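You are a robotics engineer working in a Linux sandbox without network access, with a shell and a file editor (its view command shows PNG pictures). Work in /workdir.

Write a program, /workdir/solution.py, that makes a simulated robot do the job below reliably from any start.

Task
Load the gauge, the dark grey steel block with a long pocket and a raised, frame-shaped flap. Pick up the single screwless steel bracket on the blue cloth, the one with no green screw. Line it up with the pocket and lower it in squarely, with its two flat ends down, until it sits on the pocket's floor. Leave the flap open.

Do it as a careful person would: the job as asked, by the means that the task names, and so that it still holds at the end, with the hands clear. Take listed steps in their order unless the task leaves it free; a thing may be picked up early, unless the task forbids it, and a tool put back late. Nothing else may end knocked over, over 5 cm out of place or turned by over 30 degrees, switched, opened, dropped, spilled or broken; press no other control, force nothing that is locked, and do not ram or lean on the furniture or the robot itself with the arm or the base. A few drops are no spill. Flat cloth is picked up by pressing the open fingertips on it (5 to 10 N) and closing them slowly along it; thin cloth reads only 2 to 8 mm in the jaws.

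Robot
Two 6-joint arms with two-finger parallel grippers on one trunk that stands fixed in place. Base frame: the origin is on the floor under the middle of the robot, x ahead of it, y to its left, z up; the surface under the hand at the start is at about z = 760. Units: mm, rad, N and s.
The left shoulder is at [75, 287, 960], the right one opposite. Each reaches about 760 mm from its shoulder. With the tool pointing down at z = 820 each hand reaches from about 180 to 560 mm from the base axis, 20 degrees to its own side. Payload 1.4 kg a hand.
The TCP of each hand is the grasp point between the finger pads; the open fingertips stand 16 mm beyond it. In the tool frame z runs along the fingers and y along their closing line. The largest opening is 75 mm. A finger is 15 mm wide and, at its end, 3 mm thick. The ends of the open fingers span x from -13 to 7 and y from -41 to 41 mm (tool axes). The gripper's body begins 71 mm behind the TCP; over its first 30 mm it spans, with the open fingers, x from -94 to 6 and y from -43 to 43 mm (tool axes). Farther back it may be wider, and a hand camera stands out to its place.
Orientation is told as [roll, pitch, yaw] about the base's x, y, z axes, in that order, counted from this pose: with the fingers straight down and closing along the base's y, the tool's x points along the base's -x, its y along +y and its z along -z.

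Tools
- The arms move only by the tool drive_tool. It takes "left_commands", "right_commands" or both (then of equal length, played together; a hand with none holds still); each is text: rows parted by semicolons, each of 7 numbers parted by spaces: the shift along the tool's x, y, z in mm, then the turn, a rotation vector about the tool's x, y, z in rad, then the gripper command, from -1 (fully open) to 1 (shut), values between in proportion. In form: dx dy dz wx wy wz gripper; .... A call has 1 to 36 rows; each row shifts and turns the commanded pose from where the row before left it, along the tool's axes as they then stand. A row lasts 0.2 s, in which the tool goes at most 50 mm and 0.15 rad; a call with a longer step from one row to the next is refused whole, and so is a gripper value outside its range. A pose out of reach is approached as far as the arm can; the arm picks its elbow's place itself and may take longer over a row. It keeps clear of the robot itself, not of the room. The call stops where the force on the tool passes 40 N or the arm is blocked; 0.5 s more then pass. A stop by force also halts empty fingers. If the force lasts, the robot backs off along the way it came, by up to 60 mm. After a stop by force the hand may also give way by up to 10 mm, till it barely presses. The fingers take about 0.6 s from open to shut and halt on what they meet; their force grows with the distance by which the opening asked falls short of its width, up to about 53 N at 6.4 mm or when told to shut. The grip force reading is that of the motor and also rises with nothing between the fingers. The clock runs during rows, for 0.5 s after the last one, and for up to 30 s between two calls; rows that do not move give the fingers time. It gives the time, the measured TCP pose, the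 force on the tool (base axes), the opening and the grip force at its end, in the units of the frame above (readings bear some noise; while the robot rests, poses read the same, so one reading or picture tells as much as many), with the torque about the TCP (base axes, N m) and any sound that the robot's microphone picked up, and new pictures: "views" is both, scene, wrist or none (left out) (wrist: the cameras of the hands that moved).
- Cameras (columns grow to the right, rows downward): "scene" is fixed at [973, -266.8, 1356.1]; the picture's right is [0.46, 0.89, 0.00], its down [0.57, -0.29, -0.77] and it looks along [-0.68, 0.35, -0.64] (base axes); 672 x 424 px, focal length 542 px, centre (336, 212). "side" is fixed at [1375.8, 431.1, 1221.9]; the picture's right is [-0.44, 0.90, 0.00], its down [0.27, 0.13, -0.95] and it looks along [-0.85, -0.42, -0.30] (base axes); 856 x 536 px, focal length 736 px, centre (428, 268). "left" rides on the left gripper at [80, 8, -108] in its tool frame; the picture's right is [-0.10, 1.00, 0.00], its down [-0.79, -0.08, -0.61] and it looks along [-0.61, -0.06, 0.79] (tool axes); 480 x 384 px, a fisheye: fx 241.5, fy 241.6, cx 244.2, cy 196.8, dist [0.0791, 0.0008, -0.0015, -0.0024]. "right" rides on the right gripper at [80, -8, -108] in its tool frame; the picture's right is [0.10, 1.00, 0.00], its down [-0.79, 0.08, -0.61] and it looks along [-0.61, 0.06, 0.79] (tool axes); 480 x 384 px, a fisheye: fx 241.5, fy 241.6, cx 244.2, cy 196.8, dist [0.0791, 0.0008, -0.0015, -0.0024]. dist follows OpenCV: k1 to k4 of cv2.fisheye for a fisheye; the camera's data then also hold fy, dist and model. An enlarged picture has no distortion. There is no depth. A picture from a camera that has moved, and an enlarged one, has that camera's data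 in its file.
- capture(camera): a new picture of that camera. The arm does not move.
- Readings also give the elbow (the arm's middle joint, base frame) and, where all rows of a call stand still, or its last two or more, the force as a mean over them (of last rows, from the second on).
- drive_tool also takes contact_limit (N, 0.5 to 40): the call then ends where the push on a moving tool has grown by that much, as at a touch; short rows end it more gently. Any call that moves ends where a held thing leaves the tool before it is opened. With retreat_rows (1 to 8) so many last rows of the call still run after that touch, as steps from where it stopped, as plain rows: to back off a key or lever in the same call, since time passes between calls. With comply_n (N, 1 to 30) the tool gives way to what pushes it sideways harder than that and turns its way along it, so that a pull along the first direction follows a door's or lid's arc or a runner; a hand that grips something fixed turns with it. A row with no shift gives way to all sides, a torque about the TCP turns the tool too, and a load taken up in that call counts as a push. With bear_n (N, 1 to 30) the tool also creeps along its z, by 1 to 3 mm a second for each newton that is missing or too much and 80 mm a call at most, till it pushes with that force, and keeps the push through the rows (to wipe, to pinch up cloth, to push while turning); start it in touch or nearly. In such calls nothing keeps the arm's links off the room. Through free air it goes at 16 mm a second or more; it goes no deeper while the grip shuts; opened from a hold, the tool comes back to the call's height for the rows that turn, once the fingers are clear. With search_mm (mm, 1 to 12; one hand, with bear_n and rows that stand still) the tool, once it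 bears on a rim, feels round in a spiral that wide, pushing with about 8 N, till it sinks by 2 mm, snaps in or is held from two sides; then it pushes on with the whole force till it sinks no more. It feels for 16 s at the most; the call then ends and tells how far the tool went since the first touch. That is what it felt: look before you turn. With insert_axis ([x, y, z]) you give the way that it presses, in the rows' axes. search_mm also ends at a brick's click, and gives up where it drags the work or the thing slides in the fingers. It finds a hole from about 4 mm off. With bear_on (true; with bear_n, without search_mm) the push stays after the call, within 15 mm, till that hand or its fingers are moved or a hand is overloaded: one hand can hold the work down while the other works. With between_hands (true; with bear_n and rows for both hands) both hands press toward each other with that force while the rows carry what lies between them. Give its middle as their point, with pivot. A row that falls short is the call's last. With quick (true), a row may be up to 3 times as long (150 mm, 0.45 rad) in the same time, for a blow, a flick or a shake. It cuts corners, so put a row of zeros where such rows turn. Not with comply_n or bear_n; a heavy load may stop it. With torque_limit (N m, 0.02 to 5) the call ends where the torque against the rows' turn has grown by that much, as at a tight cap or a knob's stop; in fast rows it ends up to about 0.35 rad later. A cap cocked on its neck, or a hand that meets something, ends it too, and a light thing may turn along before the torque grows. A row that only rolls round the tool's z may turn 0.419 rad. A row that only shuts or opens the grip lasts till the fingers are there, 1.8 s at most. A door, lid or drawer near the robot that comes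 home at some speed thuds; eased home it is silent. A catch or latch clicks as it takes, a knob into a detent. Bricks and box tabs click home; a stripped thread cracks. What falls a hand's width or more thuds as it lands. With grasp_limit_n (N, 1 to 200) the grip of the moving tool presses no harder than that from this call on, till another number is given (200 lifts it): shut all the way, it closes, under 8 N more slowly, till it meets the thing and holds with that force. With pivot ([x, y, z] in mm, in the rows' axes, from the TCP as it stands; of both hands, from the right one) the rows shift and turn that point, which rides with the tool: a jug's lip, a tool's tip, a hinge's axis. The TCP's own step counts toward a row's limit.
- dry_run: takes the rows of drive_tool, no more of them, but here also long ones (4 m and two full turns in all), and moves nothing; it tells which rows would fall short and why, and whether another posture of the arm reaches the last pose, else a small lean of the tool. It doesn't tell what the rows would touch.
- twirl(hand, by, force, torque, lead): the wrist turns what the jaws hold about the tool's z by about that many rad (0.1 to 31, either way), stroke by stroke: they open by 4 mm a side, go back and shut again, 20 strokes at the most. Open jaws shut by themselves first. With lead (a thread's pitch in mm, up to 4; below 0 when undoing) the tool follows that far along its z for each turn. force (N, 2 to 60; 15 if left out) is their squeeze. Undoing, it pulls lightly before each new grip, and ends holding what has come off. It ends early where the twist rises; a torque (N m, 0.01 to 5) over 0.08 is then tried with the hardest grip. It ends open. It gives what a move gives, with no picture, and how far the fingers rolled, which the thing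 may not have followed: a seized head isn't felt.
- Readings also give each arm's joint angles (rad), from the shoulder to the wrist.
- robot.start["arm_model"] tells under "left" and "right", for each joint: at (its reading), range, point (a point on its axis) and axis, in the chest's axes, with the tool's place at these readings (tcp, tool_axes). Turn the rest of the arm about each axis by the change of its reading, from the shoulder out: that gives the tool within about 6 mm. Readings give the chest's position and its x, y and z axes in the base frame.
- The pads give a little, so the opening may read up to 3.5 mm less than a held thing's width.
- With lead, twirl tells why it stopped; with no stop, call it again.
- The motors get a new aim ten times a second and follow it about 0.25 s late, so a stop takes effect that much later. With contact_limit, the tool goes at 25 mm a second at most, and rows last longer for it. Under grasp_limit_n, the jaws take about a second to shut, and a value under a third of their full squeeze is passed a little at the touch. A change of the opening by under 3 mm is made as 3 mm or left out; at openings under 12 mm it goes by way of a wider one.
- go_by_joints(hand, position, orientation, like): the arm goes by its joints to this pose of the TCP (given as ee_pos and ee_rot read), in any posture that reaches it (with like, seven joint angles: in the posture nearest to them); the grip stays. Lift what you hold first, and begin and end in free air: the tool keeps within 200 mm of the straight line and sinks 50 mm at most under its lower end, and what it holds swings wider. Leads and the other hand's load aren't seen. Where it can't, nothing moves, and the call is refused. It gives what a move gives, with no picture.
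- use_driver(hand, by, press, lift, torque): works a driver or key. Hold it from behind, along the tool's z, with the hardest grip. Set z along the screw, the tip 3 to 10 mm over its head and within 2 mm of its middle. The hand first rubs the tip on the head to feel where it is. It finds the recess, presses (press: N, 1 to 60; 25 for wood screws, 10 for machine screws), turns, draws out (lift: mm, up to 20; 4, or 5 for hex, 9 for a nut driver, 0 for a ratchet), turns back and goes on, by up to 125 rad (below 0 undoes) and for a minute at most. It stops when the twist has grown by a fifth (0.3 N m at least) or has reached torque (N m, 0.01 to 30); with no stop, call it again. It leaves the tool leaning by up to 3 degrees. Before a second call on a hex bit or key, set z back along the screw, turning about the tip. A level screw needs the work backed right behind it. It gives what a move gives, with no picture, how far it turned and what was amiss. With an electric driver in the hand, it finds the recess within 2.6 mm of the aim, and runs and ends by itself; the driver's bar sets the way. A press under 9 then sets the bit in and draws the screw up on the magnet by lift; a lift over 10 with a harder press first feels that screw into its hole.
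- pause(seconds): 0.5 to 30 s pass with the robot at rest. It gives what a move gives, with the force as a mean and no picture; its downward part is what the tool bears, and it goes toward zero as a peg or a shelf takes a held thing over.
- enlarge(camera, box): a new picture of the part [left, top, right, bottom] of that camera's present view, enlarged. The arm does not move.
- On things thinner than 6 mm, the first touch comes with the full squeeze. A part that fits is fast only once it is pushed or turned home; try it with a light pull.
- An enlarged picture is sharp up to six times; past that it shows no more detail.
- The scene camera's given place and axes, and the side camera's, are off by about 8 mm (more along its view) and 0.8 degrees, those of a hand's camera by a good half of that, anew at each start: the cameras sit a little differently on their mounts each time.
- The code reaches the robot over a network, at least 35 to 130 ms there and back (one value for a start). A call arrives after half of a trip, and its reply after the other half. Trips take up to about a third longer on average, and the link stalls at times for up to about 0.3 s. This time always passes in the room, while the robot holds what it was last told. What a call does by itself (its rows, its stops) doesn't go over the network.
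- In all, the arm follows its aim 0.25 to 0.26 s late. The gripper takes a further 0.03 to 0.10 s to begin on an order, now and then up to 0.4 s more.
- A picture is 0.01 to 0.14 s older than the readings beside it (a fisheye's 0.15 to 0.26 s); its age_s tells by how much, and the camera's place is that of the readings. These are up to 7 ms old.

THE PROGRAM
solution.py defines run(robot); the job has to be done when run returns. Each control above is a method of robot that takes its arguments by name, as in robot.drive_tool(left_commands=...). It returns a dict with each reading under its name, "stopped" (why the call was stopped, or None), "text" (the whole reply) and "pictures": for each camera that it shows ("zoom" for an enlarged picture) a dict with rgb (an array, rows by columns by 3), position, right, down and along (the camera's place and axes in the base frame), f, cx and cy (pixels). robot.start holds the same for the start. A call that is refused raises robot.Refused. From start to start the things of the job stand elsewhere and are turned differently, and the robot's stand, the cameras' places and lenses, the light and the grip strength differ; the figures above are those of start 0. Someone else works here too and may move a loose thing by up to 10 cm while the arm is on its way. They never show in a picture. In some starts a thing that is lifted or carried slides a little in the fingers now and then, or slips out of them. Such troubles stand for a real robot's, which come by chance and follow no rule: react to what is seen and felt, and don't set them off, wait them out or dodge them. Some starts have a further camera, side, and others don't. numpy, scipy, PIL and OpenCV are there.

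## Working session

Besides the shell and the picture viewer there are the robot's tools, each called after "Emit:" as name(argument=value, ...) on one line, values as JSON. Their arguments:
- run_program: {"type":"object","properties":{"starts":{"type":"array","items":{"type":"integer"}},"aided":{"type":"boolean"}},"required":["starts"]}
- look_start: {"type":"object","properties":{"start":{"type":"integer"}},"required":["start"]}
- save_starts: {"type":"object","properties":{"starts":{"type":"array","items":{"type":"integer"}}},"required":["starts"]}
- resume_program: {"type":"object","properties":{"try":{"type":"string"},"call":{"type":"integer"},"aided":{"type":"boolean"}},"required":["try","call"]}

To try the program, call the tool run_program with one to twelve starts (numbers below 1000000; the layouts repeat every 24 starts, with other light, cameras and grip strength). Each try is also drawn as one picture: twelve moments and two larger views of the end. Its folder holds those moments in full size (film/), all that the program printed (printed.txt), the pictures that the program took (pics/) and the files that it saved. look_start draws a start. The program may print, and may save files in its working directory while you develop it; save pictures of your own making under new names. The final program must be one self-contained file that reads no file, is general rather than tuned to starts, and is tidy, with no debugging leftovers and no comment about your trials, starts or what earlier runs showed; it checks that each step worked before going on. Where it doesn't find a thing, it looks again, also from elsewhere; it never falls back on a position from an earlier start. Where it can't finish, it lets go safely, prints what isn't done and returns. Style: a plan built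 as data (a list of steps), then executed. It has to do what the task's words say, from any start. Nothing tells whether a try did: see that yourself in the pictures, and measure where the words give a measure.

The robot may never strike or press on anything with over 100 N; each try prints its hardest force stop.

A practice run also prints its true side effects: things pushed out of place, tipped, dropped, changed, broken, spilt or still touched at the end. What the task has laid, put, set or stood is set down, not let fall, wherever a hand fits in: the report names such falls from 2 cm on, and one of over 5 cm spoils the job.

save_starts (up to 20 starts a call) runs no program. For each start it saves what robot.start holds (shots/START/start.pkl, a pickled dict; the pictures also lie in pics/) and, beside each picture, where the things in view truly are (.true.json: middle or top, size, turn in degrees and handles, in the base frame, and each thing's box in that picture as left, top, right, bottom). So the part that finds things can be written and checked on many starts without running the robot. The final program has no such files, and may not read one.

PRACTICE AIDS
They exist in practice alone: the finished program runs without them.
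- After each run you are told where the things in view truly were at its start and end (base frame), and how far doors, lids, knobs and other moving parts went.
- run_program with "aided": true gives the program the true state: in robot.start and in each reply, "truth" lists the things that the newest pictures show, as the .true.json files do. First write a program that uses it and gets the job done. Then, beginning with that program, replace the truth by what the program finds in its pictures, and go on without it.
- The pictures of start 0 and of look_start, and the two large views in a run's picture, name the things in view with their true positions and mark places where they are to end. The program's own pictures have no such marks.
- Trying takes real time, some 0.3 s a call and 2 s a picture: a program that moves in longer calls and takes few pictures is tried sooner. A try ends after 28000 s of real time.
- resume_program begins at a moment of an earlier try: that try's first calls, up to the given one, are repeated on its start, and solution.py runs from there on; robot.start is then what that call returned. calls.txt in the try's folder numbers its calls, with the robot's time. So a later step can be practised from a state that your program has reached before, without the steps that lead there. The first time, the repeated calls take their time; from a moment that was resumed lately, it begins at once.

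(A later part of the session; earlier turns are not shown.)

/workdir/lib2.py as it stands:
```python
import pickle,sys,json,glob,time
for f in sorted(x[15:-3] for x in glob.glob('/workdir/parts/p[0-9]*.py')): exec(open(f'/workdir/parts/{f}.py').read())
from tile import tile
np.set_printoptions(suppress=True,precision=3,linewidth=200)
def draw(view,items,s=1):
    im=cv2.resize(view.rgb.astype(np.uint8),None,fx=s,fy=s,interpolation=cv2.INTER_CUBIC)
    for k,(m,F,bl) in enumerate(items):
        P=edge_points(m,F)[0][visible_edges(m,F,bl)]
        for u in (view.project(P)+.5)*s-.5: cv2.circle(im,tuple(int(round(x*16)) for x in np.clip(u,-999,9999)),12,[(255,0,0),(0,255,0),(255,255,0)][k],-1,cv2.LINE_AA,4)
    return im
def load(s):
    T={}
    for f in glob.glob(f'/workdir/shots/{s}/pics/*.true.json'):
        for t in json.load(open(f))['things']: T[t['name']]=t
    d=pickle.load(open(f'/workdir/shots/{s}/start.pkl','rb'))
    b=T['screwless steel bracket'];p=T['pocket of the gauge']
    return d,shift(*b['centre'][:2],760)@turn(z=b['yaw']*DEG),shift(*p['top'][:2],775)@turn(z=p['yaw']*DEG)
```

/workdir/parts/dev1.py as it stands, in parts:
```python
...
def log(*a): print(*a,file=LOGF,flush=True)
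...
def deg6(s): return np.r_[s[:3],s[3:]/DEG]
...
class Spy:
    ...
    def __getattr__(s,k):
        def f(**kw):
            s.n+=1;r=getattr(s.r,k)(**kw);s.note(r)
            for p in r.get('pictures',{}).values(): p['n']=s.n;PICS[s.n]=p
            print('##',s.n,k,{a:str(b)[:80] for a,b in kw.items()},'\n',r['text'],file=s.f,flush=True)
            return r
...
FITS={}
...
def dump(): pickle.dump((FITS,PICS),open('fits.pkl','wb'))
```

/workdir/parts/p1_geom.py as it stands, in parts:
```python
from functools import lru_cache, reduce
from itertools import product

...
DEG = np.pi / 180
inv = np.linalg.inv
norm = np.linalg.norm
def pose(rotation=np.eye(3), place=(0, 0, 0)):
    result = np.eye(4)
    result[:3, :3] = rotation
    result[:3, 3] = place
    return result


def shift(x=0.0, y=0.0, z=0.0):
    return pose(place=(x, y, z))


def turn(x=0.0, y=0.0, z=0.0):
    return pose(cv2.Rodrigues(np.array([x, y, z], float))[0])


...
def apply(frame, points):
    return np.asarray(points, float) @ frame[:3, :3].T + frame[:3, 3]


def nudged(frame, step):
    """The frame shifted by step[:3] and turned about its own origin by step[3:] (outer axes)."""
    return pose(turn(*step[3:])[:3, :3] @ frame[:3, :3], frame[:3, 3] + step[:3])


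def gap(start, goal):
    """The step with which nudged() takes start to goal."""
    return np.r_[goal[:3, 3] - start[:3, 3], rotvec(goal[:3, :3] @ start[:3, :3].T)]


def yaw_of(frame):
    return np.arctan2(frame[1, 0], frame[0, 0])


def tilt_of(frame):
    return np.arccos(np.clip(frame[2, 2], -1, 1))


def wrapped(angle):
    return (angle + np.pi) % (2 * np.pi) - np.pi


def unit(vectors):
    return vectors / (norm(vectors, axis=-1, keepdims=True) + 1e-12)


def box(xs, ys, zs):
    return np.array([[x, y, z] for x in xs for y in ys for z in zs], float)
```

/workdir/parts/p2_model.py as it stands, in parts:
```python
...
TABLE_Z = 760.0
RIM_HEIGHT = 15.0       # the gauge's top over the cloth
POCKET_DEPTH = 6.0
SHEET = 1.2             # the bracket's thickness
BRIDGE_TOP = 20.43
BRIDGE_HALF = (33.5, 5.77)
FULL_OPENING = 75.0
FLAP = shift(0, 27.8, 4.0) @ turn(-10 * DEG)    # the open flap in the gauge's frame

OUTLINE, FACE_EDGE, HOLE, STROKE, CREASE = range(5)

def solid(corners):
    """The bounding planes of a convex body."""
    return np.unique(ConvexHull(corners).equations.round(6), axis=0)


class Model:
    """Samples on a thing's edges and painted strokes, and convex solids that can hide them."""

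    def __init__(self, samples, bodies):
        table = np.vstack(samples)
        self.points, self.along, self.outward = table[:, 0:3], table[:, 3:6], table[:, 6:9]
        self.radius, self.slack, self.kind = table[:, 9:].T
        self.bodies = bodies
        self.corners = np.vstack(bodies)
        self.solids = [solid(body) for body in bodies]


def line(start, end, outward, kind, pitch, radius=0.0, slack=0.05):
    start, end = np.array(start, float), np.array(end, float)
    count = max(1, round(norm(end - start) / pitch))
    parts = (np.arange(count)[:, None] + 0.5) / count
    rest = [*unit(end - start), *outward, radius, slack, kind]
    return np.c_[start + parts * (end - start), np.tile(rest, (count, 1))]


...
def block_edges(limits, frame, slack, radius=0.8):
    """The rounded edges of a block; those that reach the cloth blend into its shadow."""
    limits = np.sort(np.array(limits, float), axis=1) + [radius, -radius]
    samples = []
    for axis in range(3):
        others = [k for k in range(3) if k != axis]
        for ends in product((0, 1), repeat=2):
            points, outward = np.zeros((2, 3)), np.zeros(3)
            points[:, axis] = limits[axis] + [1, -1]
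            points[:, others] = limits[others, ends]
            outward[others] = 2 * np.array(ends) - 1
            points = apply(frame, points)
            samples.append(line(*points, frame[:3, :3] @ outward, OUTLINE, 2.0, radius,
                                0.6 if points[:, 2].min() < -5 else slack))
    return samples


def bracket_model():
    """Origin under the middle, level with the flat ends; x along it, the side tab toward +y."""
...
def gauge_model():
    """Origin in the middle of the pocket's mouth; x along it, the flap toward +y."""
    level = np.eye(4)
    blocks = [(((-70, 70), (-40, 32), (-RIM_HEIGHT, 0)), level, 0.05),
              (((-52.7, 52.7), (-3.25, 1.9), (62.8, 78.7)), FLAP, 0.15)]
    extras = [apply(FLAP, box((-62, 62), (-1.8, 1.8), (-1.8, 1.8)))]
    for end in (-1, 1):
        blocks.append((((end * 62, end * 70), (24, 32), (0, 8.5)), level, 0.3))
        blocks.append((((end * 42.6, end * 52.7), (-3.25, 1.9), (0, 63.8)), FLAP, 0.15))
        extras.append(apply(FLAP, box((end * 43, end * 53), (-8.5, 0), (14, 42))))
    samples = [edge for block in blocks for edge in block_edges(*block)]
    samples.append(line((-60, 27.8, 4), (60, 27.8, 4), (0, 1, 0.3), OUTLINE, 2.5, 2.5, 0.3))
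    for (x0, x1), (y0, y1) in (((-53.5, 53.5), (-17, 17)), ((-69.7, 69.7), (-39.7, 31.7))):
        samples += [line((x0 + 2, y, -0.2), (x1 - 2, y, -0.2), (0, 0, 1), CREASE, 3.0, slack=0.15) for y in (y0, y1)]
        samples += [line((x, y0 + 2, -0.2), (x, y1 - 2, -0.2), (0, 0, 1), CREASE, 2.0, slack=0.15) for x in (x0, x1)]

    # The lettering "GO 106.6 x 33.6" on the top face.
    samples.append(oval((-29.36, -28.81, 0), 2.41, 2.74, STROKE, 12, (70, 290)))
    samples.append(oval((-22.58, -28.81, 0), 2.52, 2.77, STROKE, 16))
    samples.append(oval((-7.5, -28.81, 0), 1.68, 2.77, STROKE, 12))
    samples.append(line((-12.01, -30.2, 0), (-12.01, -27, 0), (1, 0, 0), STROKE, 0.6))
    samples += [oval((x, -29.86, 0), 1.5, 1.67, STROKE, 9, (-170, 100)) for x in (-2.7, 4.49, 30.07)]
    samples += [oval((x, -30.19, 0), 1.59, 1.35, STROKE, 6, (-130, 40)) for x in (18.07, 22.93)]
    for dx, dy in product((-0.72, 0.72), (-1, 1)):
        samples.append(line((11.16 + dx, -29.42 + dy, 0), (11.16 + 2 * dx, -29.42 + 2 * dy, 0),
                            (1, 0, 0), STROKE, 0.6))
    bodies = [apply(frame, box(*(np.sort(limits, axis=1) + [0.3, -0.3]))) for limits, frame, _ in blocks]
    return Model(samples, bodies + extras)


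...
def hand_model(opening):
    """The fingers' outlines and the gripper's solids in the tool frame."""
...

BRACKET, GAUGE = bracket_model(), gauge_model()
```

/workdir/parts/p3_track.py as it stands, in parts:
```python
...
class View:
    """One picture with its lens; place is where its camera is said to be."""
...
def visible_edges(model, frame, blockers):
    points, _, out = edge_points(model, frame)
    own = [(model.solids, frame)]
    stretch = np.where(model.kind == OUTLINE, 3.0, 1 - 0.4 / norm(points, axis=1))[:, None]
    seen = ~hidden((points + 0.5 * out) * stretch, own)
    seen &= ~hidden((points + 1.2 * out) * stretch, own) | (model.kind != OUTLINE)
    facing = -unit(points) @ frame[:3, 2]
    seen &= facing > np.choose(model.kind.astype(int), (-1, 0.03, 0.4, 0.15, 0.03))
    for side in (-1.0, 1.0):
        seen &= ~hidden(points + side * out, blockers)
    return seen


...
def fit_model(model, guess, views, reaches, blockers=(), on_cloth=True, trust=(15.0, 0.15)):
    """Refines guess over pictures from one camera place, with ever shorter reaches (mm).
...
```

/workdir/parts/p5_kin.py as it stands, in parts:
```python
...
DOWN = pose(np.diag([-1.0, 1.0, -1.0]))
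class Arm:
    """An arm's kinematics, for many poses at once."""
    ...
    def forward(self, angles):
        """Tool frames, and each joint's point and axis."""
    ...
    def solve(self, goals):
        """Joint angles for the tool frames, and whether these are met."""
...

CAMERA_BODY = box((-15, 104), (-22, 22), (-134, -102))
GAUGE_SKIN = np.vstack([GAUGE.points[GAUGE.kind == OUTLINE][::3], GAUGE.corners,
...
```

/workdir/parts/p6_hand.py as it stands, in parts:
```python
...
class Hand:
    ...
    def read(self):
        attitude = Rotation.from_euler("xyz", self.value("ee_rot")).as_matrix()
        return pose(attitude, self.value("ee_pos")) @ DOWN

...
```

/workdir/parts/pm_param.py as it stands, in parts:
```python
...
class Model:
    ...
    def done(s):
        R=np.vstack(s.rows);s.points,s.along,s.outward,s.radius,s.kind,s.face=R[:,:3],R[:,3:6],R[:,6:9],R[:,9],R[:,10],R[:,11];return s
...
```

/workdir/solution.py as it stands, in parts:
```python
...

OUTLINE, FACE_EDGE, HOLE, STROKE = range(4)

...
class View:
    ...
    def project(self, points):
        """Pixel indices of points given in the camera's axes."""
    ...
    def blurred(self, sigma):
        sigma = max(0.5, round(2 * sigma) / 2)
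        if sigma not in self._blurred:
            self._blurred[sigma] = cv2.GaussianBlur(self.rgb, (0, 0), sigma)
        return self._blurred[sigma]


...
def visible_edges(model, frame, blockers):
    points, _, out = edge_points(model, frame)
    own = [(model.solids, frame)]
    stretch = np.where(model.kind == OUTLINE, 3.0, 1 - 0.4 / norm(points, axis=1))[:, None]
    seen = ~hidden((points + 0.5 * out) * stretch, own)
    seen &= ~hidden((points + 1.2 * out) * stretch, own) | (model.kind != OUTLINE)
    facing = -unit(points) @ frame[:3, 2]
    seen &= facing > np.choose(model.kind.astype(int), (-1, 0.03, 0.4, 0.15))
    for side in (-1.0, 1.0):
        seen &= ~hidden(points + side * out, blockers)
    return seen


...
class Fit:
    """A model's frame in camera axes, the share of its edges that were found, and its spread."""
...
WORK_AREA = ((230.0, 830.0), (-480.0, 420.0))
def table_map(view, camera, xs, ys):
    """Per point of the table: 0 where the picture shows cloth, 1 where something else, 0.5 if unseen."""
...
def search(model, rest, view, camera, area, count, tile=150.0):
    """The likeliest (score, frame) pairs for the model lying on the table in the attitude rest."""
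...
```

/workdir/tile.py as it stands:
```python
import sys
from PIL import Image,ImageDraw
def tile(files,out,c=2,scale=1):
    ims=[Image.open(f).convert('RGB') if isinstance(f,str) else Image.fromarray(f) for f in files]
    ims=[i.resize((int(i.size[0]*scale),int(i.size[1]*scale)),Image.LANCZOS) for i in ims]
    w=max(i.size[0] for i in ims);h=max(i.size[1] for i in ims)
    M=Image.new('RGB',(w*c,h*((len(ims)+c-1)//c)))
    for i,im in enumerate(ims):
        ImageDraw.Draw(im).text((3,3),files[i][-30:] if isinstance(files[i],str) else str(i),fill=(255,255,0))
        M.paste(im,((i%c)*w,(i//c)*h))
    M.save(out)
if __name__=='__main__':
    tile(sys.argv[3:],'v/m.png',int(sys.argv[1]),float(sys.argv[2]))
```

View /workdir/v/m.png

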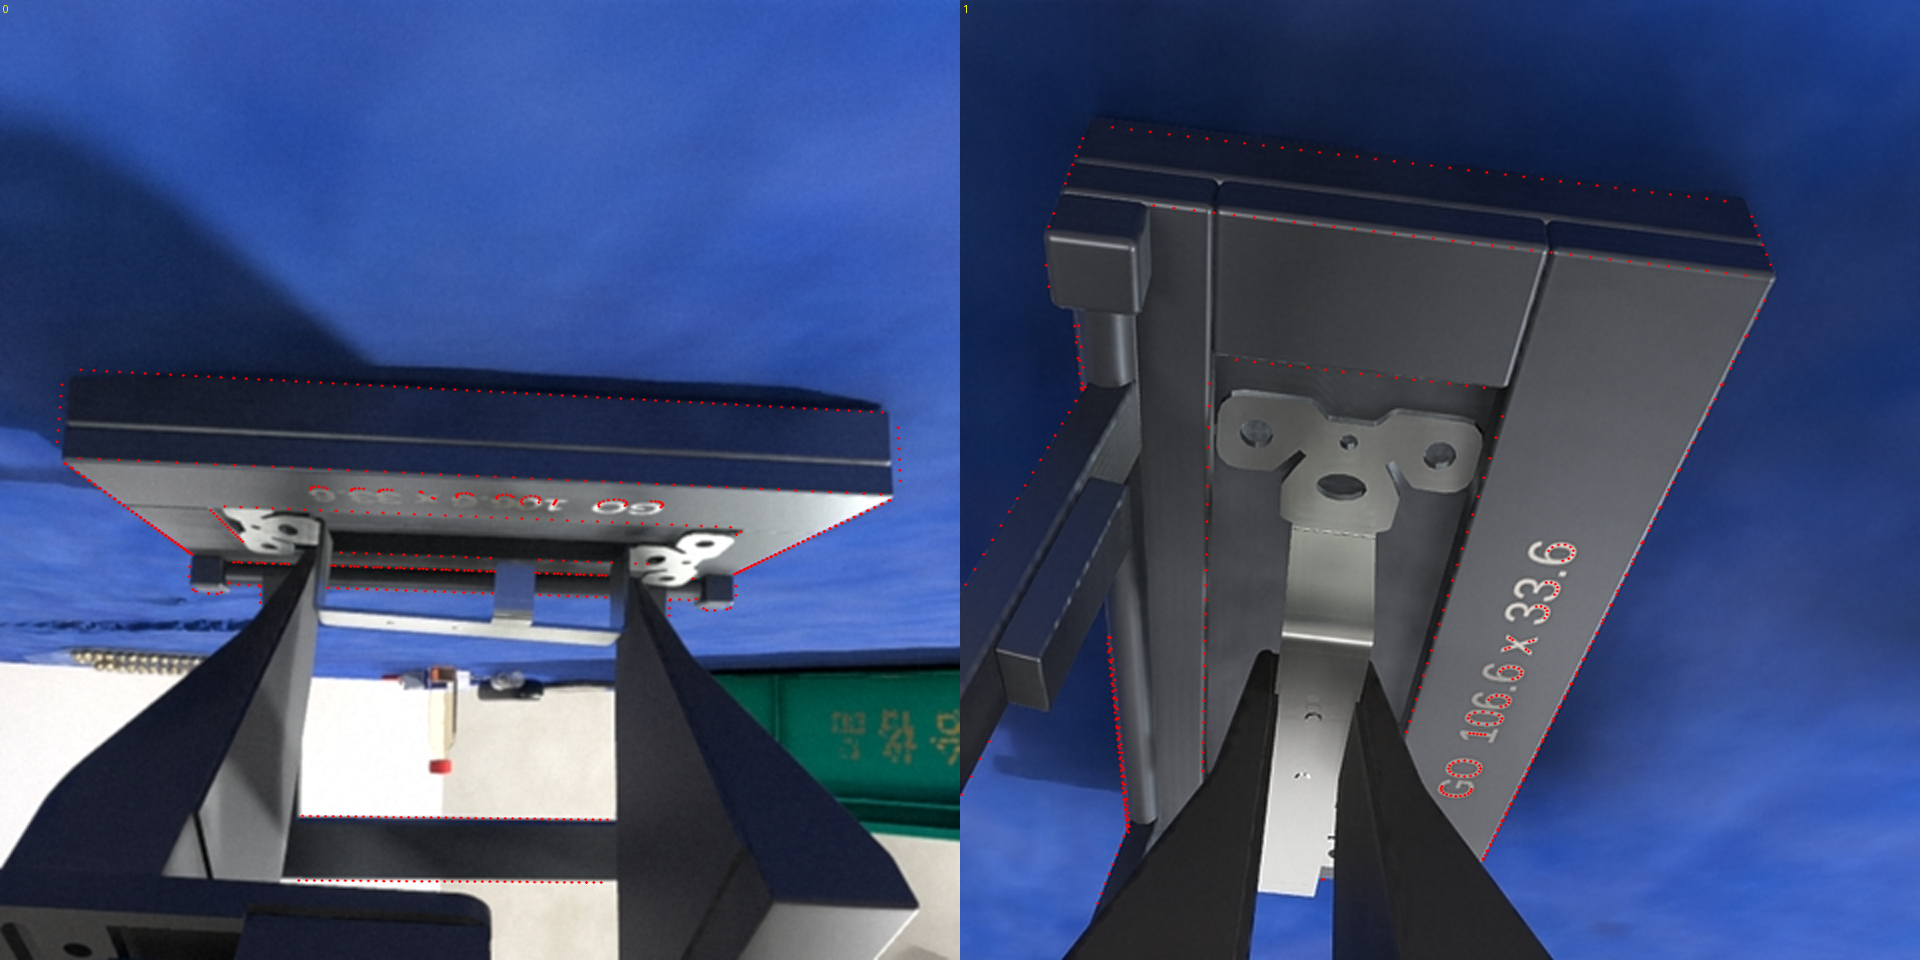

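```bash
cd /workdir && python3 - <<'EOF'
p=open('parts/p2_model.py').read()
a=p.index("    for (x0, x1), (y0, y1) in (((-53.5");b=p.index("\n    # The lettering")
p=p[:a]+p[b:]
p=p.replace("OUTLINE, FACE_EDGE, HOLE, STROKE, CREASE = range(5)","OUTLINE, FACE_EDGE, HOLE, STROKE = range(4)")
p=p.replace('''            samples.append(line(*points, frame[:3, :3] @ outward, OUTLINE, 2.0, radius,
                                0.6 if points[:, 2].min() < -5 else slack))''','''            pitch = 0.6 if norm(points[1] - points[0]) < 15 else 2.0
            samples.append(line(*points, frame[:3, :3] @ outward, OUTLINE, pitch, radius,
                                0.6 if points[:, 2].max() < -5 else slack))''')
p=p.replace("those that reach the cloth blend","those that lie on the cloth blend").replace("(62.8, 78.7)), FLAP, 0.15)","(62.8, 78.7)), FLAP, 0.25)")
open('parts/p2_model.py','w').write(p)
t=open('parts/p3_track.py').read()
t=t.replace("(-1, 0.03, 0.4, 0.15, 0.03))","(-1, 0.03, 0.4, 0.15))")
open('parts/p3_track.py','w').write(t)
EOF
cat > t10.py <<'EOF'
from lib2 import *
def six(T): return np.r_[T[:3,3],Rotation.from_matrix(T[:3,:3]).as_euler('xyz')/DEG].round(2)
for d,ns,w in (('runs/010_start1',(54,56,58,60,64),66),('runs/010_start13',(36,44,50),10),('runs/010_start8',(56,64),10)):
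    F,P=pickle.load(open(d+'/fits.pkl','rb'))
    for n in ns:
        _,sh,fr,bl=F[n]['G'];v=[View(P[n])];fb=F[n]['B'][2]
        bl=[(hand_model(w).solids,bl[0]),(BRACKET.solids,fb)]
        print(n,round(sh,2),six(inv(fr)@fb),end=' ')
        for dy in(-2,2):
            f=fit_model(GAUGE,fr@shift(dy,dy),v,(4,3,2),bl)
            f=fit_model(GAUGE,f.frame,v,(2,1.5,1,.7,.5),bl,on_cloth=False)
            print('|',round(f.share,2),six(inv(f.frame)@fb),end=' ')
        print()
EOF
python3 t10.py | sed 's/  */ /g'
```

```text
54 0.54 [ -5.52 5.21 1.08 -6.63 -2.49 179.03] | 0.77 [ -5.53 5.24 1.12 -6.72 -2.5 179.14] | 0.77 [ -5.54 5.24 1.12 -6.72 -2.5 179.12] 
56 0.57 [ -4.94 5.16 1.18 -7.34 -2.79 179.46] | 0.79 [ -5.07 4.84 1.24 -7.44 -2.78 179.74] | 0.79 [ -5.07 4.85 1.24 -7.44 -2.78 179.73] 
58 0.58 [ 0.16 2.03 0.78 -7.23 -2.84 179.35] | 0.8 [ -0.08 1.28 0.89 -7.4 -2.81 179.65] | 0.8 [ -0.08 1.29 0.88 -7.4 -2.81 179.65] 
60 0.57 [ 0.52 0.8 -0.13 -7.17 -2.65 -179.96] | 0.81 [ 0.45 0. -0.04 -7.33 -2.64 -179.85] | 0.81 [ 0.46 -0. -0.04 -7.33 -2.64 -179.84] 
64 0.59 [ 7.95 -4.45 0.67 -1.31 0.1 -178.36] | 0.85 [ 7.99 -4.56 0.5 -0.79 0.14 -178.48] | 0.85 [ 7.99 -4.56 0.5 -0.79 0.14 -178.48] 
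36 0.91 [ -7.39 2.56 0.06 -5.98 -2.14 179.04] | 0.6 [ -5.92 3.31 -0.93 -2.33 -2.21 178.84] | 0.94 [ -7.45 2.55 0.04 -6.01 -2.11 179.07] 
44 0.92 [ -7.41 0.88 -0.78 -8.01 -3.71 178.63] | 0.59 [ -3.21 1.41 -1.06 -5.66 -3.48 178.53] | 0.93 [ -7.29 0.89 -0.65 -8.07 -3.58 178.69] 
50 0.9 [ -7.55 0.38 -2.81 0.07 -3.68 179.27] | 0.52 [ -6.82 0.79 -4.97 5.02 -4.16 178.61] | 0.95 [ -7.64 0.36 -2.85 0.08 -3.62 179.31] 
56 0.83 [ 1.42 0.58 -0.38 7.3 -3.45 0.84] | 0.88 [ 1.68 0.57 -0.65 7.18 -3.55 0.87] | 0.88 [ 1.68 0.57 -0.65 7.18 -3.55 0.87] 
64 0.89 [ 2.54 0.15 -4.27 0.09 -2.06 0.59] | 0.92 [ 2.28 0.19 -3.99 0.21 -1.9 0.55] | 0.59 [ 1.1 -0.43 -5.75 2.51 -4.03 0.9 ] 
```

```bash
cd /workdir && python3 - <<'EOF'
p=open('parts/p1_geom.py').read()
p=p.replace("from functools import lru_cache, reduce\n","from collections import namedtuple\nfrom functools import lru_cache, reduce\n")
open('parts/p1_geom.py','w').write(p)

p=open('parts/p2_model.py').read()
p=p.replace('''    def __init__(self, samples, bodies):
''','''    def __init__(self, samples, bodies, height=0.0):
        self.rest = shift(z=height)     # its frame over the cloth when it stands as it should
''')
p=p.replace("return Model(samples, bodies + extras)","return Model(samples, bodies + extras, RIM_HEIGHT)")
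p=p.replace("POCKET_DEPTH = 6.0\n","POCKET_DEPTH = 6.0\nPOCKET_HALF = (53.3, 16.8)\nBRACKET_HALF = (53.0, 16.5)\n")
p=p.replace('''BRACKET, GAUGE = bracket_model(), gauge_model()
''','''BRACKET, GAUGE = bracket_model(), gauge_model()
POCKET_WALLS = [solid(box(xs, ys, (-RIM_HEIGHT, -0.2))) for xs, ys in (
    ((-70, 70), (-40, -18.3)), ((-70, 70), (18.3, 32)), ((-70, -54.8), (-40, 32)), ((54.8, 70), (-40, 32)))]
''')
open('parts/p2_model.py','w').write(p)

p=open('parts/p5_kin.py').read()
a=p.index("CAMERA_BODY =")
p=p[:a]+'''WRIST_BODIES = [box((-15, 100), (-22, 22), (-134, -102)), box((-84, -4), (-40, 40), (-270, -101))]
WRIST_SOLIDS = [solid(body) for body in WRIST_BODIES]
GAUGE_SKIN = np.vstack([GAUGE.points[GAUGE.kind == OUTLINE][::4], GAUGE.corners,
                        apply(FLAP, box(range(-40, 41, 10), (0,), range(10, 61, 10))),
                        box(range(-60, 61, 15), (-25, -17, 17), (0,))])


def distance(frames, solids, points):
    """The least distance (at the safe side) from the points to solids that ride with each frame."""
    frames = np.reshape(frames, (-1, 4, 4))
    local = ((points - frames[:, None, :3, 3]) @ frames[:, :3, :3]).astype(np.float32)
    least = np.full(len(frames), np.inf)
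    for planes in solids:
        planes = planes.astype(np.float32)
        outside = reduce(np.maximum, (local @ plane[:3] + plane[3] for plane in planes))
        least = np.minimum(least, outside.min(axis=1))
    return least


def clearance(tools, opening, gauge):
    """The gap between the hand and the gauge with its flap."""
    return distance(tools, hand_model(round(opening)).solids + WRIST_SOLIDS, apply(gauge, GAUGE_SKIN))


def as_vector(tool):
    """A tool frame as the robot tells it: x, y, z, roll, pitch, yaw."""
    return np.r_[tool[:3, 3], Rotation.from_matrix((tool @ DOWN)[:3, :3]).as_euler("xyz")]


def as_tool(vector):
    return pose(Rotation.from_euler("xyz", vector[3:]).as_matrix(), vector[:3]) @ DOWN


def trace(start, vias, goal, pitch=20.0):
    """Tool frames along straight legs through the via points, turning evenly on the way."""
    start, goal = as_vector(start), as_vector(goal)
    places = np.array([start[:3], *vias, goal[:3]])
    across = np.r_[0, np.cumsum(norm(np.diff(places[:, :2], axis=0), axis=1) + 0.01)]
    knots = np.c_[places, start[3:] + np.outer(across / across[-1], goal[3:] - start[3:])]
    vectors = []
    for first, last in zip(knots, knots[1:]):
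        count = 1 + int(max(norm((last - first)[:3]), 200 * norm((last - first)[3:])) / pitch)
        vectors += list(np.linspace(first, last, count + 1)[1:])
    return np.array([as_tool(vector) for vector in vectors])


def route(hand, goal, gauge):
    """A way for the hand to goal that keeps off the gauge; a load goes round it, low over the cloth."""
    start = hand.tool()
    ends = np.array([start[:3, 3], goal[:3, 3]])
    level, top = ends[:, 2].max(), max(ends[:, 2].max(), TABLE_Z + 155)
    home = hand.arm.points[0, :2] + [370, 0]

    def room(tools):
        gaps = clearance(tools, max(hand.opening, hand.value("gripper_width")), gauge)
        if hand.load is not None:
            gaps = np.minimum(gaps, distance(tools @ hand.load, BRACKET.solids, apply(gauge, GAUGE_SKIN)))
        return gaps

    def beside(radius, angle):
        return np.r_[apply(gauge, [radius * np.cos(angle), radius * np.sin(angle), 0])[:2], level]

    ways = [[]]
    if hand.load is not None:
        for radius, angle in product((150, 200, 250), np.arange(0, 360, 24) * DEG):
            ways.append([beside(radius, angle)])
            ways += [[beside(radius, angle + part * arc) for part in (0, 0.5, 1)] for arc in (-2.2, -1.2, 1.2, 2.2)]
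        ways.sort(key=lambda vias: norm(np.diff([ends[0], *vias, ends[1]], axis=0), axis=1).sum())
    ways += [[np.r_[place, top] for place in (ends[0, :2], *middle, ends[1, :2])] for middle in ([], [home])]

    end_room = room(np.array([start, goal]))
    least_ease = min(0.05, hand.arm.ease(np.array([start, goal])).min() - 0.02)
    for vias in ways:
        tools = trace(start, vias, goal)
        away = norm(tools[:, None, :3, 3] - ends, axis=2)
        needed = np.minimum(35.0, (end_room - 5 + 0.15 * away).min(axis=1))
        if np.all(room(tools) > needed) and np.all(hand.arm.ease(tools) > least_ease):
            return tools
    return None


# ----------------------------------------------------------------------------
# Ways to hold the bracket
# ----------------------------------------------------------------------------

Grip = namedtuple("Grip", "frame opening width force cost")     # frame: the tool in the bracket's frame


def all_grips():
    """Across the bridge beside its tab, or lengthwise by the legs; leaning gives the arm more reach."""
    grips = []
    for yaw, lean in product((0, np.pi), range(0, 49, 4)):
        leaning = DOWN @ turn(y=-lean * DEG)
        for x, side, twist in product((-14, 25), (0, -7, 7, -13, 13), (0, -12, 12)):
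            frame = shift(x, 0, BRIDGE_TOP - SHEET / 2) @ turn(z=yaw + twist * DEG) @ turn(side * DEG) @ leaning
            cost = abs(lean - 12) / 50 + abs(side) / 9 + abs(twist) / 15 + 0.8 * (x > 0)
            grips.append(Grip(frame @ shift(z=-8.5), 32.0, 2 * BRIDGE_HALF[1], 15 if side else 200, cost))
        frame = turn(z=yaw + np.pi / 2) @ leaning
        tips = apply(frame, [[6, 0, 16], [-5.5, 0, 16]])
        frame = shift(*-tips.mean(axis=0)[:2], 6 - tips[:, 2].min()) @ frame
        grips.append(Grip(frame, FULL_OPENING, 2 * BRIDGE_HALF[0], 200, 0.2 + abs(lean - 12) / 80))
    return grips


GRIPS = all_grips()
SEATING_GRIPS = [grip for grip in GRIPS if grip.cost < 0.75]


'''
open('parts/p5_kin.py','w').write(p)
EOF
cat > parts/p6_hand.py <<'EOF'
# ----------------------------------------------------------------------------
# Cameras and hands
# ----------------------------------------------------------------------------

class Setback(Exception):
    """A step did not work; the job looks again and plans anew."""


def enlarged(robot, camera, whole, points, margin):
    """A list with a close view of the points (camera axes; margin in mm), empty if out of sight."""
    pixels = whole.project(points)
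    pad = margin * whole.lens["f"] / norm(points.mean(axis=0))
    border = 0 if whole.lens.get("dist") is None else np.array([50, 15])
    low = np.maximum(pixels.min(axis=0) - pad, border).astype(int)
    high = np.minimum(pixels.max(axis=0) + pad, whole.size - border).astype(int)
    if min(high - low) < 16:
        return []
    return [View(robot.enlarge(camera=camera, box=[*low.tolist(), *high.tolist()])["pictures"]["zoom"])]


def scattered_fit(model, guess, views, spread, blockers=(), on_cloth=True, trust=(15.0, 0.15)):
    """The best fit from guesses scattered by spread (mm) across the line of sight."""
    sight = unit(guess[:3, 3])
    across = unit(np.cross(sight, [0, 1, 0]))
    best = Fit(guess)
    for a, b in sorted(product((-1, 0, 1), repeat=2), key=norm):
        start = shift(*spread * (a * across + b * np.cross(sight, across))) @ guess
        fit = fit_model(model, start, views, (1.2 * spread, spread), blockers, on_cloth, (trust[0], trust[1] / 10))
        fit = fit_model(model, fit.frame, views, np.geomspace(spread, 1, 5), blockers, on_cloth, trust)
        best = max(best, fit, key=lambda each: each.share)
        if best.share > (0.78 if on_cloth else 0.9):
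            break
    return best


def polished(model, fit, views, blockers=(), trust=(15.0, 0.15)):
    """The fit made exact on all edges, whatever lies behind them."""
    return fit_model(model, fit.frame, views, (1.5, 1, 0.7, 0.5), blockers, False, trust)


def either_way_round(fit, views, blockers=()):
    """The bracket's fit, or the same turned by half a turn if its side tab agrees better."""
    fits = [fit_model(BRACKET, fit.frame @ turn(z=yaw), views, (1.5, 1, 0.7), blockers) for yaw in (0, np.pi)]
    return max(fits, key=lambda each: each.share)


def has_green_screw(fit, view):
    outline = view.project(apply(fit.frame, box((-36, 36), (-16, 16), (0, 26))))
    inside = cv2.fillConvexPoly(np.zeros(view.rgb.shape[:2], np.uint8), cv2.convexHull(outline.astype(np.int32)), 1)
    red, green, blue = view.blurred(1.0)[inside > 0].T
    return np.mean(green > 1.2 * np.maximum(red, blue) + 8) > 0.004


def recognise(robot, camera, view, place, model, area, blockers=()):
    """Searches a camera's view for the model and checks the likeliest spots closely; a Fit or None."""
    for _, frame in search(model, model.rest, view, place, area, 5):
        guess = inv(place) @ frame
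        views = enlarged(robot, camera, view, apply(guess, model.corners), 25)
        if not views:
            continue
        fit = scattered_fit(model, guess, views, 5.0, blockers)
        if model is BRACKET:
            fit = either_way_round(fit, views, blockers)
        if fit.share > 0.6 and fit.count > 100 and tilt_of(place @ fit.frame) < 0.3:
            if model is GAUGE or not has_green_screw(fit, views[0]):
                return fit
    return None


class Hand:
    """One arm with its gripper and camera.

    The motors' readings miss the true pose by a bias that changes with the posture; every
    sighting of a thing on the table renews it, so poses near that thing are exact.
    """

    def __init__(self, robot, side):
        self.robot, self.side, self.reply = robot, side, robot.start
        self.arm = Arm(robot.start, side)
        self.aim = self.read()
        self.opening = FULL_OPENING
        self.bias = np.zeros(6)
        self.whole = View(robot.start["pictures"].get(side) or robot.capture(camera=side)["pictures"][side])
        self.mount = inv(self.read()) @ self.whole.place
        self.calibrated = False
        self.play = (0.0, 0.0)      # the shoulder's lag behind its command, rising and sinking
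        self.grip = None
        self.load = None            # the held bracket's frame in the tool frame

    def value(self, name):
        return self.reply[f"{self.side}_{name}"]

    def read(self):
        return as_tool(np.r_[self.value("ee_pos"), self.value("ee_rot")])

    def tool(self):
        return nudged(self.read(), self.bias)

    def camera(self):
        return self.tool() @ self.mount

    def drive(self, aims, speed=25.0, rest=1, **options):
        """Sends the commanded pose through the aims at speed (mm a row); a stop is a setback."""
        grip = 1 - 2 * self.opening / FULL_OPENING
        rows, ends, start = [], [], self.aim
        for aim in list(aims) + [aims[-1] if len(aims) else start] * rest:
            step = gap(start, aim)
            count = max(1, int(np.ceil(max(norm(step[:3]), 200 * norm(step[3:])) / speed)))
            for _ in range(count):
                rows.append([*(step.reshape(2, 3) / count @ start[:3, :3]).ravel(), grip])
                start = nudged(start, step / count)
                ends.append(start)
        for first in range(0, len(rows), 36):
            text = "; ".join(" ".join(f"{x:.6f}" for x in row) for row in rows[first:first + 36])
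            self.reply = self.robot.drive_tool(**{f"{self.side}_commands": text}, **options)
            self.aim = ends[min(first + 36, len(rows)) - 1]
            lag = gap(self.aim, self.read())
            if self.reply["stopped"] or norm(lag[:3]) > 45 or norm(lag[3:]) > 0.25:
                self.aim = self.read()
                raise Setback(f"the {self.side} hand stopped: {self.reply['stopped'] or 'it fell short'}")

    def move(self, goals, speed=25.0):
        """Goes through the true poses."""
        self.drive([nudged(goal, -self.bias) for goal in goals], speed)

    def shoulder_lag(self):
        commanded, measured = self.arm.solve([self.aim, self.read()])[0]
        return (commanded - measured)[1]

    def feel_play(self):
        """Raises and lowers the arm a little to learn how far its shoulder trails either way."""
        angles, lags = self.arm.solve(self.aim)[0], []
        for change in (-0.05, 0.05):
            angles[0, 1] += change
            self.drive(self.arm.forward(angles)[0], 4.0)
            lags.append(self.shoulder_lag())
        self.play = tuple(lags)

    def creep(self, step):
        """A small step (see nudged) for which the shoulder's play is taken up first."""
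        (before, after), met = self.arm.solve([self.aim, nudged(self.aim, step)])
        if not met.all():
            raise Setback(f"the {self.side} hand is at the end of its reach")
        change = after[1] - before[1]
        if abs(change) > 0.002:
            slack = self.play[int(change > 0)] - self.shoulder_lag()
            after[1] += 0.8 * slack * (slack * change > 0)
        self.drive(self.arm.forward(after[None])[0], 3.0)

    def settle(self, goal, within=1.2):
        """Works off what the soft joints leave between the hand and a true pose."""
        for _ in range(8):
            miss = gap(self.tool(), goal)
            if norm(miss[:3]) < within and norm(miss[3:]) < within * 0.012:
                return
            self.drive([nudged(self.aim, 0.8 * miss)], 8.0)

    def set_opening(self, opening, **options):
        self.opening = opening
        self.drive([], rest=3, **options)

    def holds(self):
        return self.grip is not None and -4.5 < self.value("gripper_width") - self.grip.width < 2.5

    def blockers(self, with_load=True):
        back = inv(self.mount)
        result = [(hand_model(round(self.value("gripper_width"))).solids, back)]
        if with_load and self.load is not None:
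            result.append((BRACKET.solids, back @ self.load))
        return result

    def close_view(self, frame, points, margin):
        return enlarged(self.robot, self.side, self.whole, apply(frame, points), margin)

    def calibrate(self):
        """Finds where the camera sits on its mount from the outlines of the open fingers."""
        fingers, guess = hand_model(FULL_OPENING), inv(self.mount)
        views = []
        for side in (-1, 1):
            views += self.close_view(guess, box((-20, 6), (side * 37, side * 48), (-20, 16)), 8)
        fit = scattered_fit(fingers, guess, views, 5.0, on_cloth=False, trust=(4.0, 0.006))
        self.calibrated = fit.share > 0.5
        if self.calibrated:
            self.mount = inv(fit.frame)

    def anchor(self, seen, rest):
        """Renews the bias from a thing that lies on the table as rest; gives that thing's frame."""
        ground = self.mount @ seen @ inv(rest)
        sensed = self.read() @ ground
        axis = np.cross(sensed[:3, 2], [0, 0, 1])
        self.bias = np.r_[0, 0, 0, unit(axis) * tilt_of(sensed)]
        self.bias[2] = TABLE_Z - (self.tool() @ ground)[2, 3]
        return self.tool() @ ground @ rest

    def sight(self, model, expected, margin):
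        """The frame of a thing on the cloth within margin (mm) of where it is expected, or None."""
        camera, blockers = self.camera(), self.blockers()
        guess = inv(camera) @ expected
        views = self.close_view(guess, model.corners[model.corners[:, 2] < 50], margin)
        if not views:
            return None
        fit = scattered_fit(model, guess, views, 4.0, blockers)
        if fit.share < 0.75:
            area = [(middle - 2 * margin, middle + 2 * margin) for middle in expected[:2, 3]]
            for _, frame in search(model, model.rest, views[0], camera, area, 2):
                other = scattered_fit(model, inv(camera) @ frame, views, 5.0, blockers)
                fit = max(fit, other, key=lambda each: each.share)
        if model is BRACKET:
            fit = either_way_round(fit, views, blockers)
        exact = polished(model, fit, views, blockers)
        if fit.share < 0.45 or exact.share < 0.68 or exact.count < 80 or tilt_of(camera @ exact.frame) > 0.2:
            return None
        return self.anchor(exact.frame, model.rest)

    def between_jaws(self, expected):
        """The bracket's frame in the tool frame if it is seen near the expected one, else None."""
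        guess, blockers = inv(self.mount) @ expected, self.blockers(False)
        views = self.close_view(guess, BRACKET.corners, 12)
        fit = scattered_fit(BRACKET, guess, views, 4.0, blockers, on_cloth=False, trust=(8.0, 0.2))
        fit = polished(BRACKET, fit, views, blockers)
        return self.mount @ fit.frame if fit.share > 0.8 and fit.count > 60 else None


EOF
cat > parts/p7_job.py <<'EOF'
# ----------------------------------------------------------------------------
# What is known of the table
# ----------------------------------------------------------------------------

CARRY_HEIGHT = 32.0     # of the bracket's flat ends over the cloth
LOOK_HEIGHT = 115.0     # a hand that is raised by this much passes over the flap
PARKING = {"left": shift(280, 380, 1000) @ DOWN, "right": shift(280, -380, 1000) @ DOWN}
LOOKOUTS = [(side, as_tool([x, sign * y, 970, 0, -lean * DEG, -sign * heading * DEG]))
            for x, y, lean, heading in ((470, 130, 15, 20), (420, 30, 10, 35), (560, 170, 30, 15), (450, 300, 10, 0))
            for side, sign in (("right", -1), ("left", 1))]


class Job:
    """The two hands, and where the gauge and the bracket were last seen."""

    def __init__(self, robot):
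        self.robot = robot
        self.hands = {side: Hand(robot, side) for side in PARKING}
        self.cameras = [name for name in ("scene", "side") if name in robot.start["pictures"]]
        self.gauge = self.bracket = None
        self.on_gauge = False       # the bracket was left on or in the gauge
        self.regrip = False         # the present hold would not seat it
        self.done = False

    def holder(self):
        return next((hand for hand in self.hands.values() if hand.load is not None), None)

    def view(self, camera):
        return View(self.robot.capture(camera=camera)["pictures"][camera])

    def travel(self, hand, goal):
        tools = trace(hand.tool(), [], goal) if self.gauge is None else route(hand, goal, self.gauge)
        if tools is None:
            raise Setback(f"the {hand.side} hand has no free way")
        hand.move(tools, 25.0 if hand.load is None else 12.0)

    def park(self, but=None):
        for side, hand in self.hands.items():
            if hand is not but and hand.load is None and norm(gap(hand.tool(), PARKING[side])[:3]) > 40:
                self.travel(hand, PARKING[side])

    def find_from_afar(self, model):
        for camera in self.cameras:
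            view = self.view(camera)
            fit = recognise(self.robot, camera, view, view.place, model, WORK_AREA)
            if fit:
                frame, eye = view.place @ fit.frame @ inv(model.rest), view.place[:3, 3]
                ray = frame[:3, 3] - eye
                return shift(*eye + ray * (TABLE_Z - eye[2]) / ray[2]) @ turn(z=yaw_of(frame)) @ model.rest
        return None

    def find_by_hand(self, hand, model):
        fit = recognise(self.robot, hand.side, self.view(hand.side), hand.camera(), model, WORK_AREA, hand.blockers())
        return hand.anchor(fit.frame, model.rest) if fit else None

    def looks(self, model):
        """Looks for a thing from ever more places, and yields what each look finds."""
        yield self.find_from_afar(model)
        for hand in self.hands.values():
            yield self.find_by_hand(hand, model)
        self.park()
        yield self.find_from_afar(model)
        for side, lookout in LOOKOUTS:
            hand = self.hands[side]
            if self.holder() in (None, hand):
                self.park(but=hand)
                self.travel(hand, lookout)
                yield self.find_by_hand(hand, model)

    def find(self, model, name):
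        for frame in self.looks(model):
            if frame is not None:
                return frame
        raise Setback(f"the {name} is nowhere to be seen")

    def survey(self):
        self.gauge = self.find(GAUGE, "gauge")
        if self.holder() is None:
            self.bracket = self.find(BRACKET, "screwless bracket")

    def sight_gauge(self, hand, margin):
        gauge = hand.sight(GAUGE, self.gauge, margin)
        if gauge is None:
            raise Setback("the gauge is not where it was")
        self.gauge = gauge

    def measure(self, hand, expected):
        """The bracket's frame in the gauge's, both from one picture; expected is the same, roughly."""
        guess = inv(hand.camera()) @ self.gauge
        views = hand.close_view(guess, GAUGE.corners[GAUGE.corners[:, 2] < 10], 10)
        fingers = hand.blockers(False)
        blockers = fingers + [(BRACKET.solids, guess @ expected)]
        gauge = scattered_fit(GAUGE, guess, views, 3.0, blockers, trust=(8.0, 0.03))
        gauge = polished(GAUGE, gauge, views, blockers)
        if gauge.share < 0.65:
            raise Setback("the gauge is not where it was")
        self.gauge = hand.anchor(gauge.frame, GAUGE.rest)
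        guess = gauge.frame @ expected if hand.load is None else inv(hand.mount) @ hand.load
        blockers = fingers + [(POCKET_WALLS + GAUGE.solids[1:], gauge.frame)]
        bracket = polished(BRACKET, Fit(guess), views, blockers, (1.0, 0.02))
        if bracket.share < 0.85:
            other = scattered_fit(BRACKET, guess, views, 3.0, blockers, on_cloth=False, trust=(5.0, 0.1))
            bracket = max(bracket, polished(BRACKET, other, views, blockers), key=lambda each: each.share)
        if bracket.share < 0.65:
            raise Setback("the bracket can't be made out over the gauge")
        if hand.load is not None:
            hand.load = hand.mount @ bracket.frame
        return inv(gauge.frame) @ bracket.frame


# ----------------------------------------------------------------------------
# Entering the pocket
# ----------------------------------------------------------------------------

# The pocket is tighter than the arm is exact, so its walls do the last of the lining up. The
# bracket's place is told by six lengths (mm): its gap to the leading end wall, the gaps of its
# leading and trailing end to the leading side wall, the heights of these two corners over the
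# rim, and how much higher its other side is. A stage steers toward aim until all are under done.
Stage = namedtuple("Stage", "aim done")
ANY = np.inf
STAGES = [
    Stage((2.3, 2.3, 2.6, 2.5, 5.8, 3.0), (3.6, 3.6, 4.2, 4.5, ANY, ANY)),          # hover
    Stage((2.3, 2.3, 2.6, -2.0, 1.3, 3.0), (ANY, ANY, ANY, -0.9, ANY, ANY)),        # first corner in
    Stage((-1.5, -1.5, -0.3, -2.0, 1.3, 3.0), (0.6, 0.7, ANY, -0.9, ANY, ANY)),     # up to both walls
    Stage((-1.0, -0.5, 0.7, -3.5, -2.5, 3.0), (ANY, ANY, ANY, -0.9, -0.9, ANY)),    # second corner in
    Stage((0.0, -0.7, -1.5, -3.5, -3.0, 2.5), (ANY, 0.8, 0.8, -0.9, -0.9, ANY)),    # along the wall
    Stage((0.3, 0.0, 0.0, -8.0, -8.0, 0.0), (ANY, ANY, ANY, -5.0, -5.0, 1.0)),      # down to the floor
]


class Entry:
    """How a hand in a given hold enters the pocket: which way round, and which corner leads."""

    def __init__(self, arm, gauge, grip_frame, flip):
        self.flip = turn(z=np.pi * flip)
        outward = (gauge[:3, 3] - arm.points[0]) @ gauge[:3, :3]
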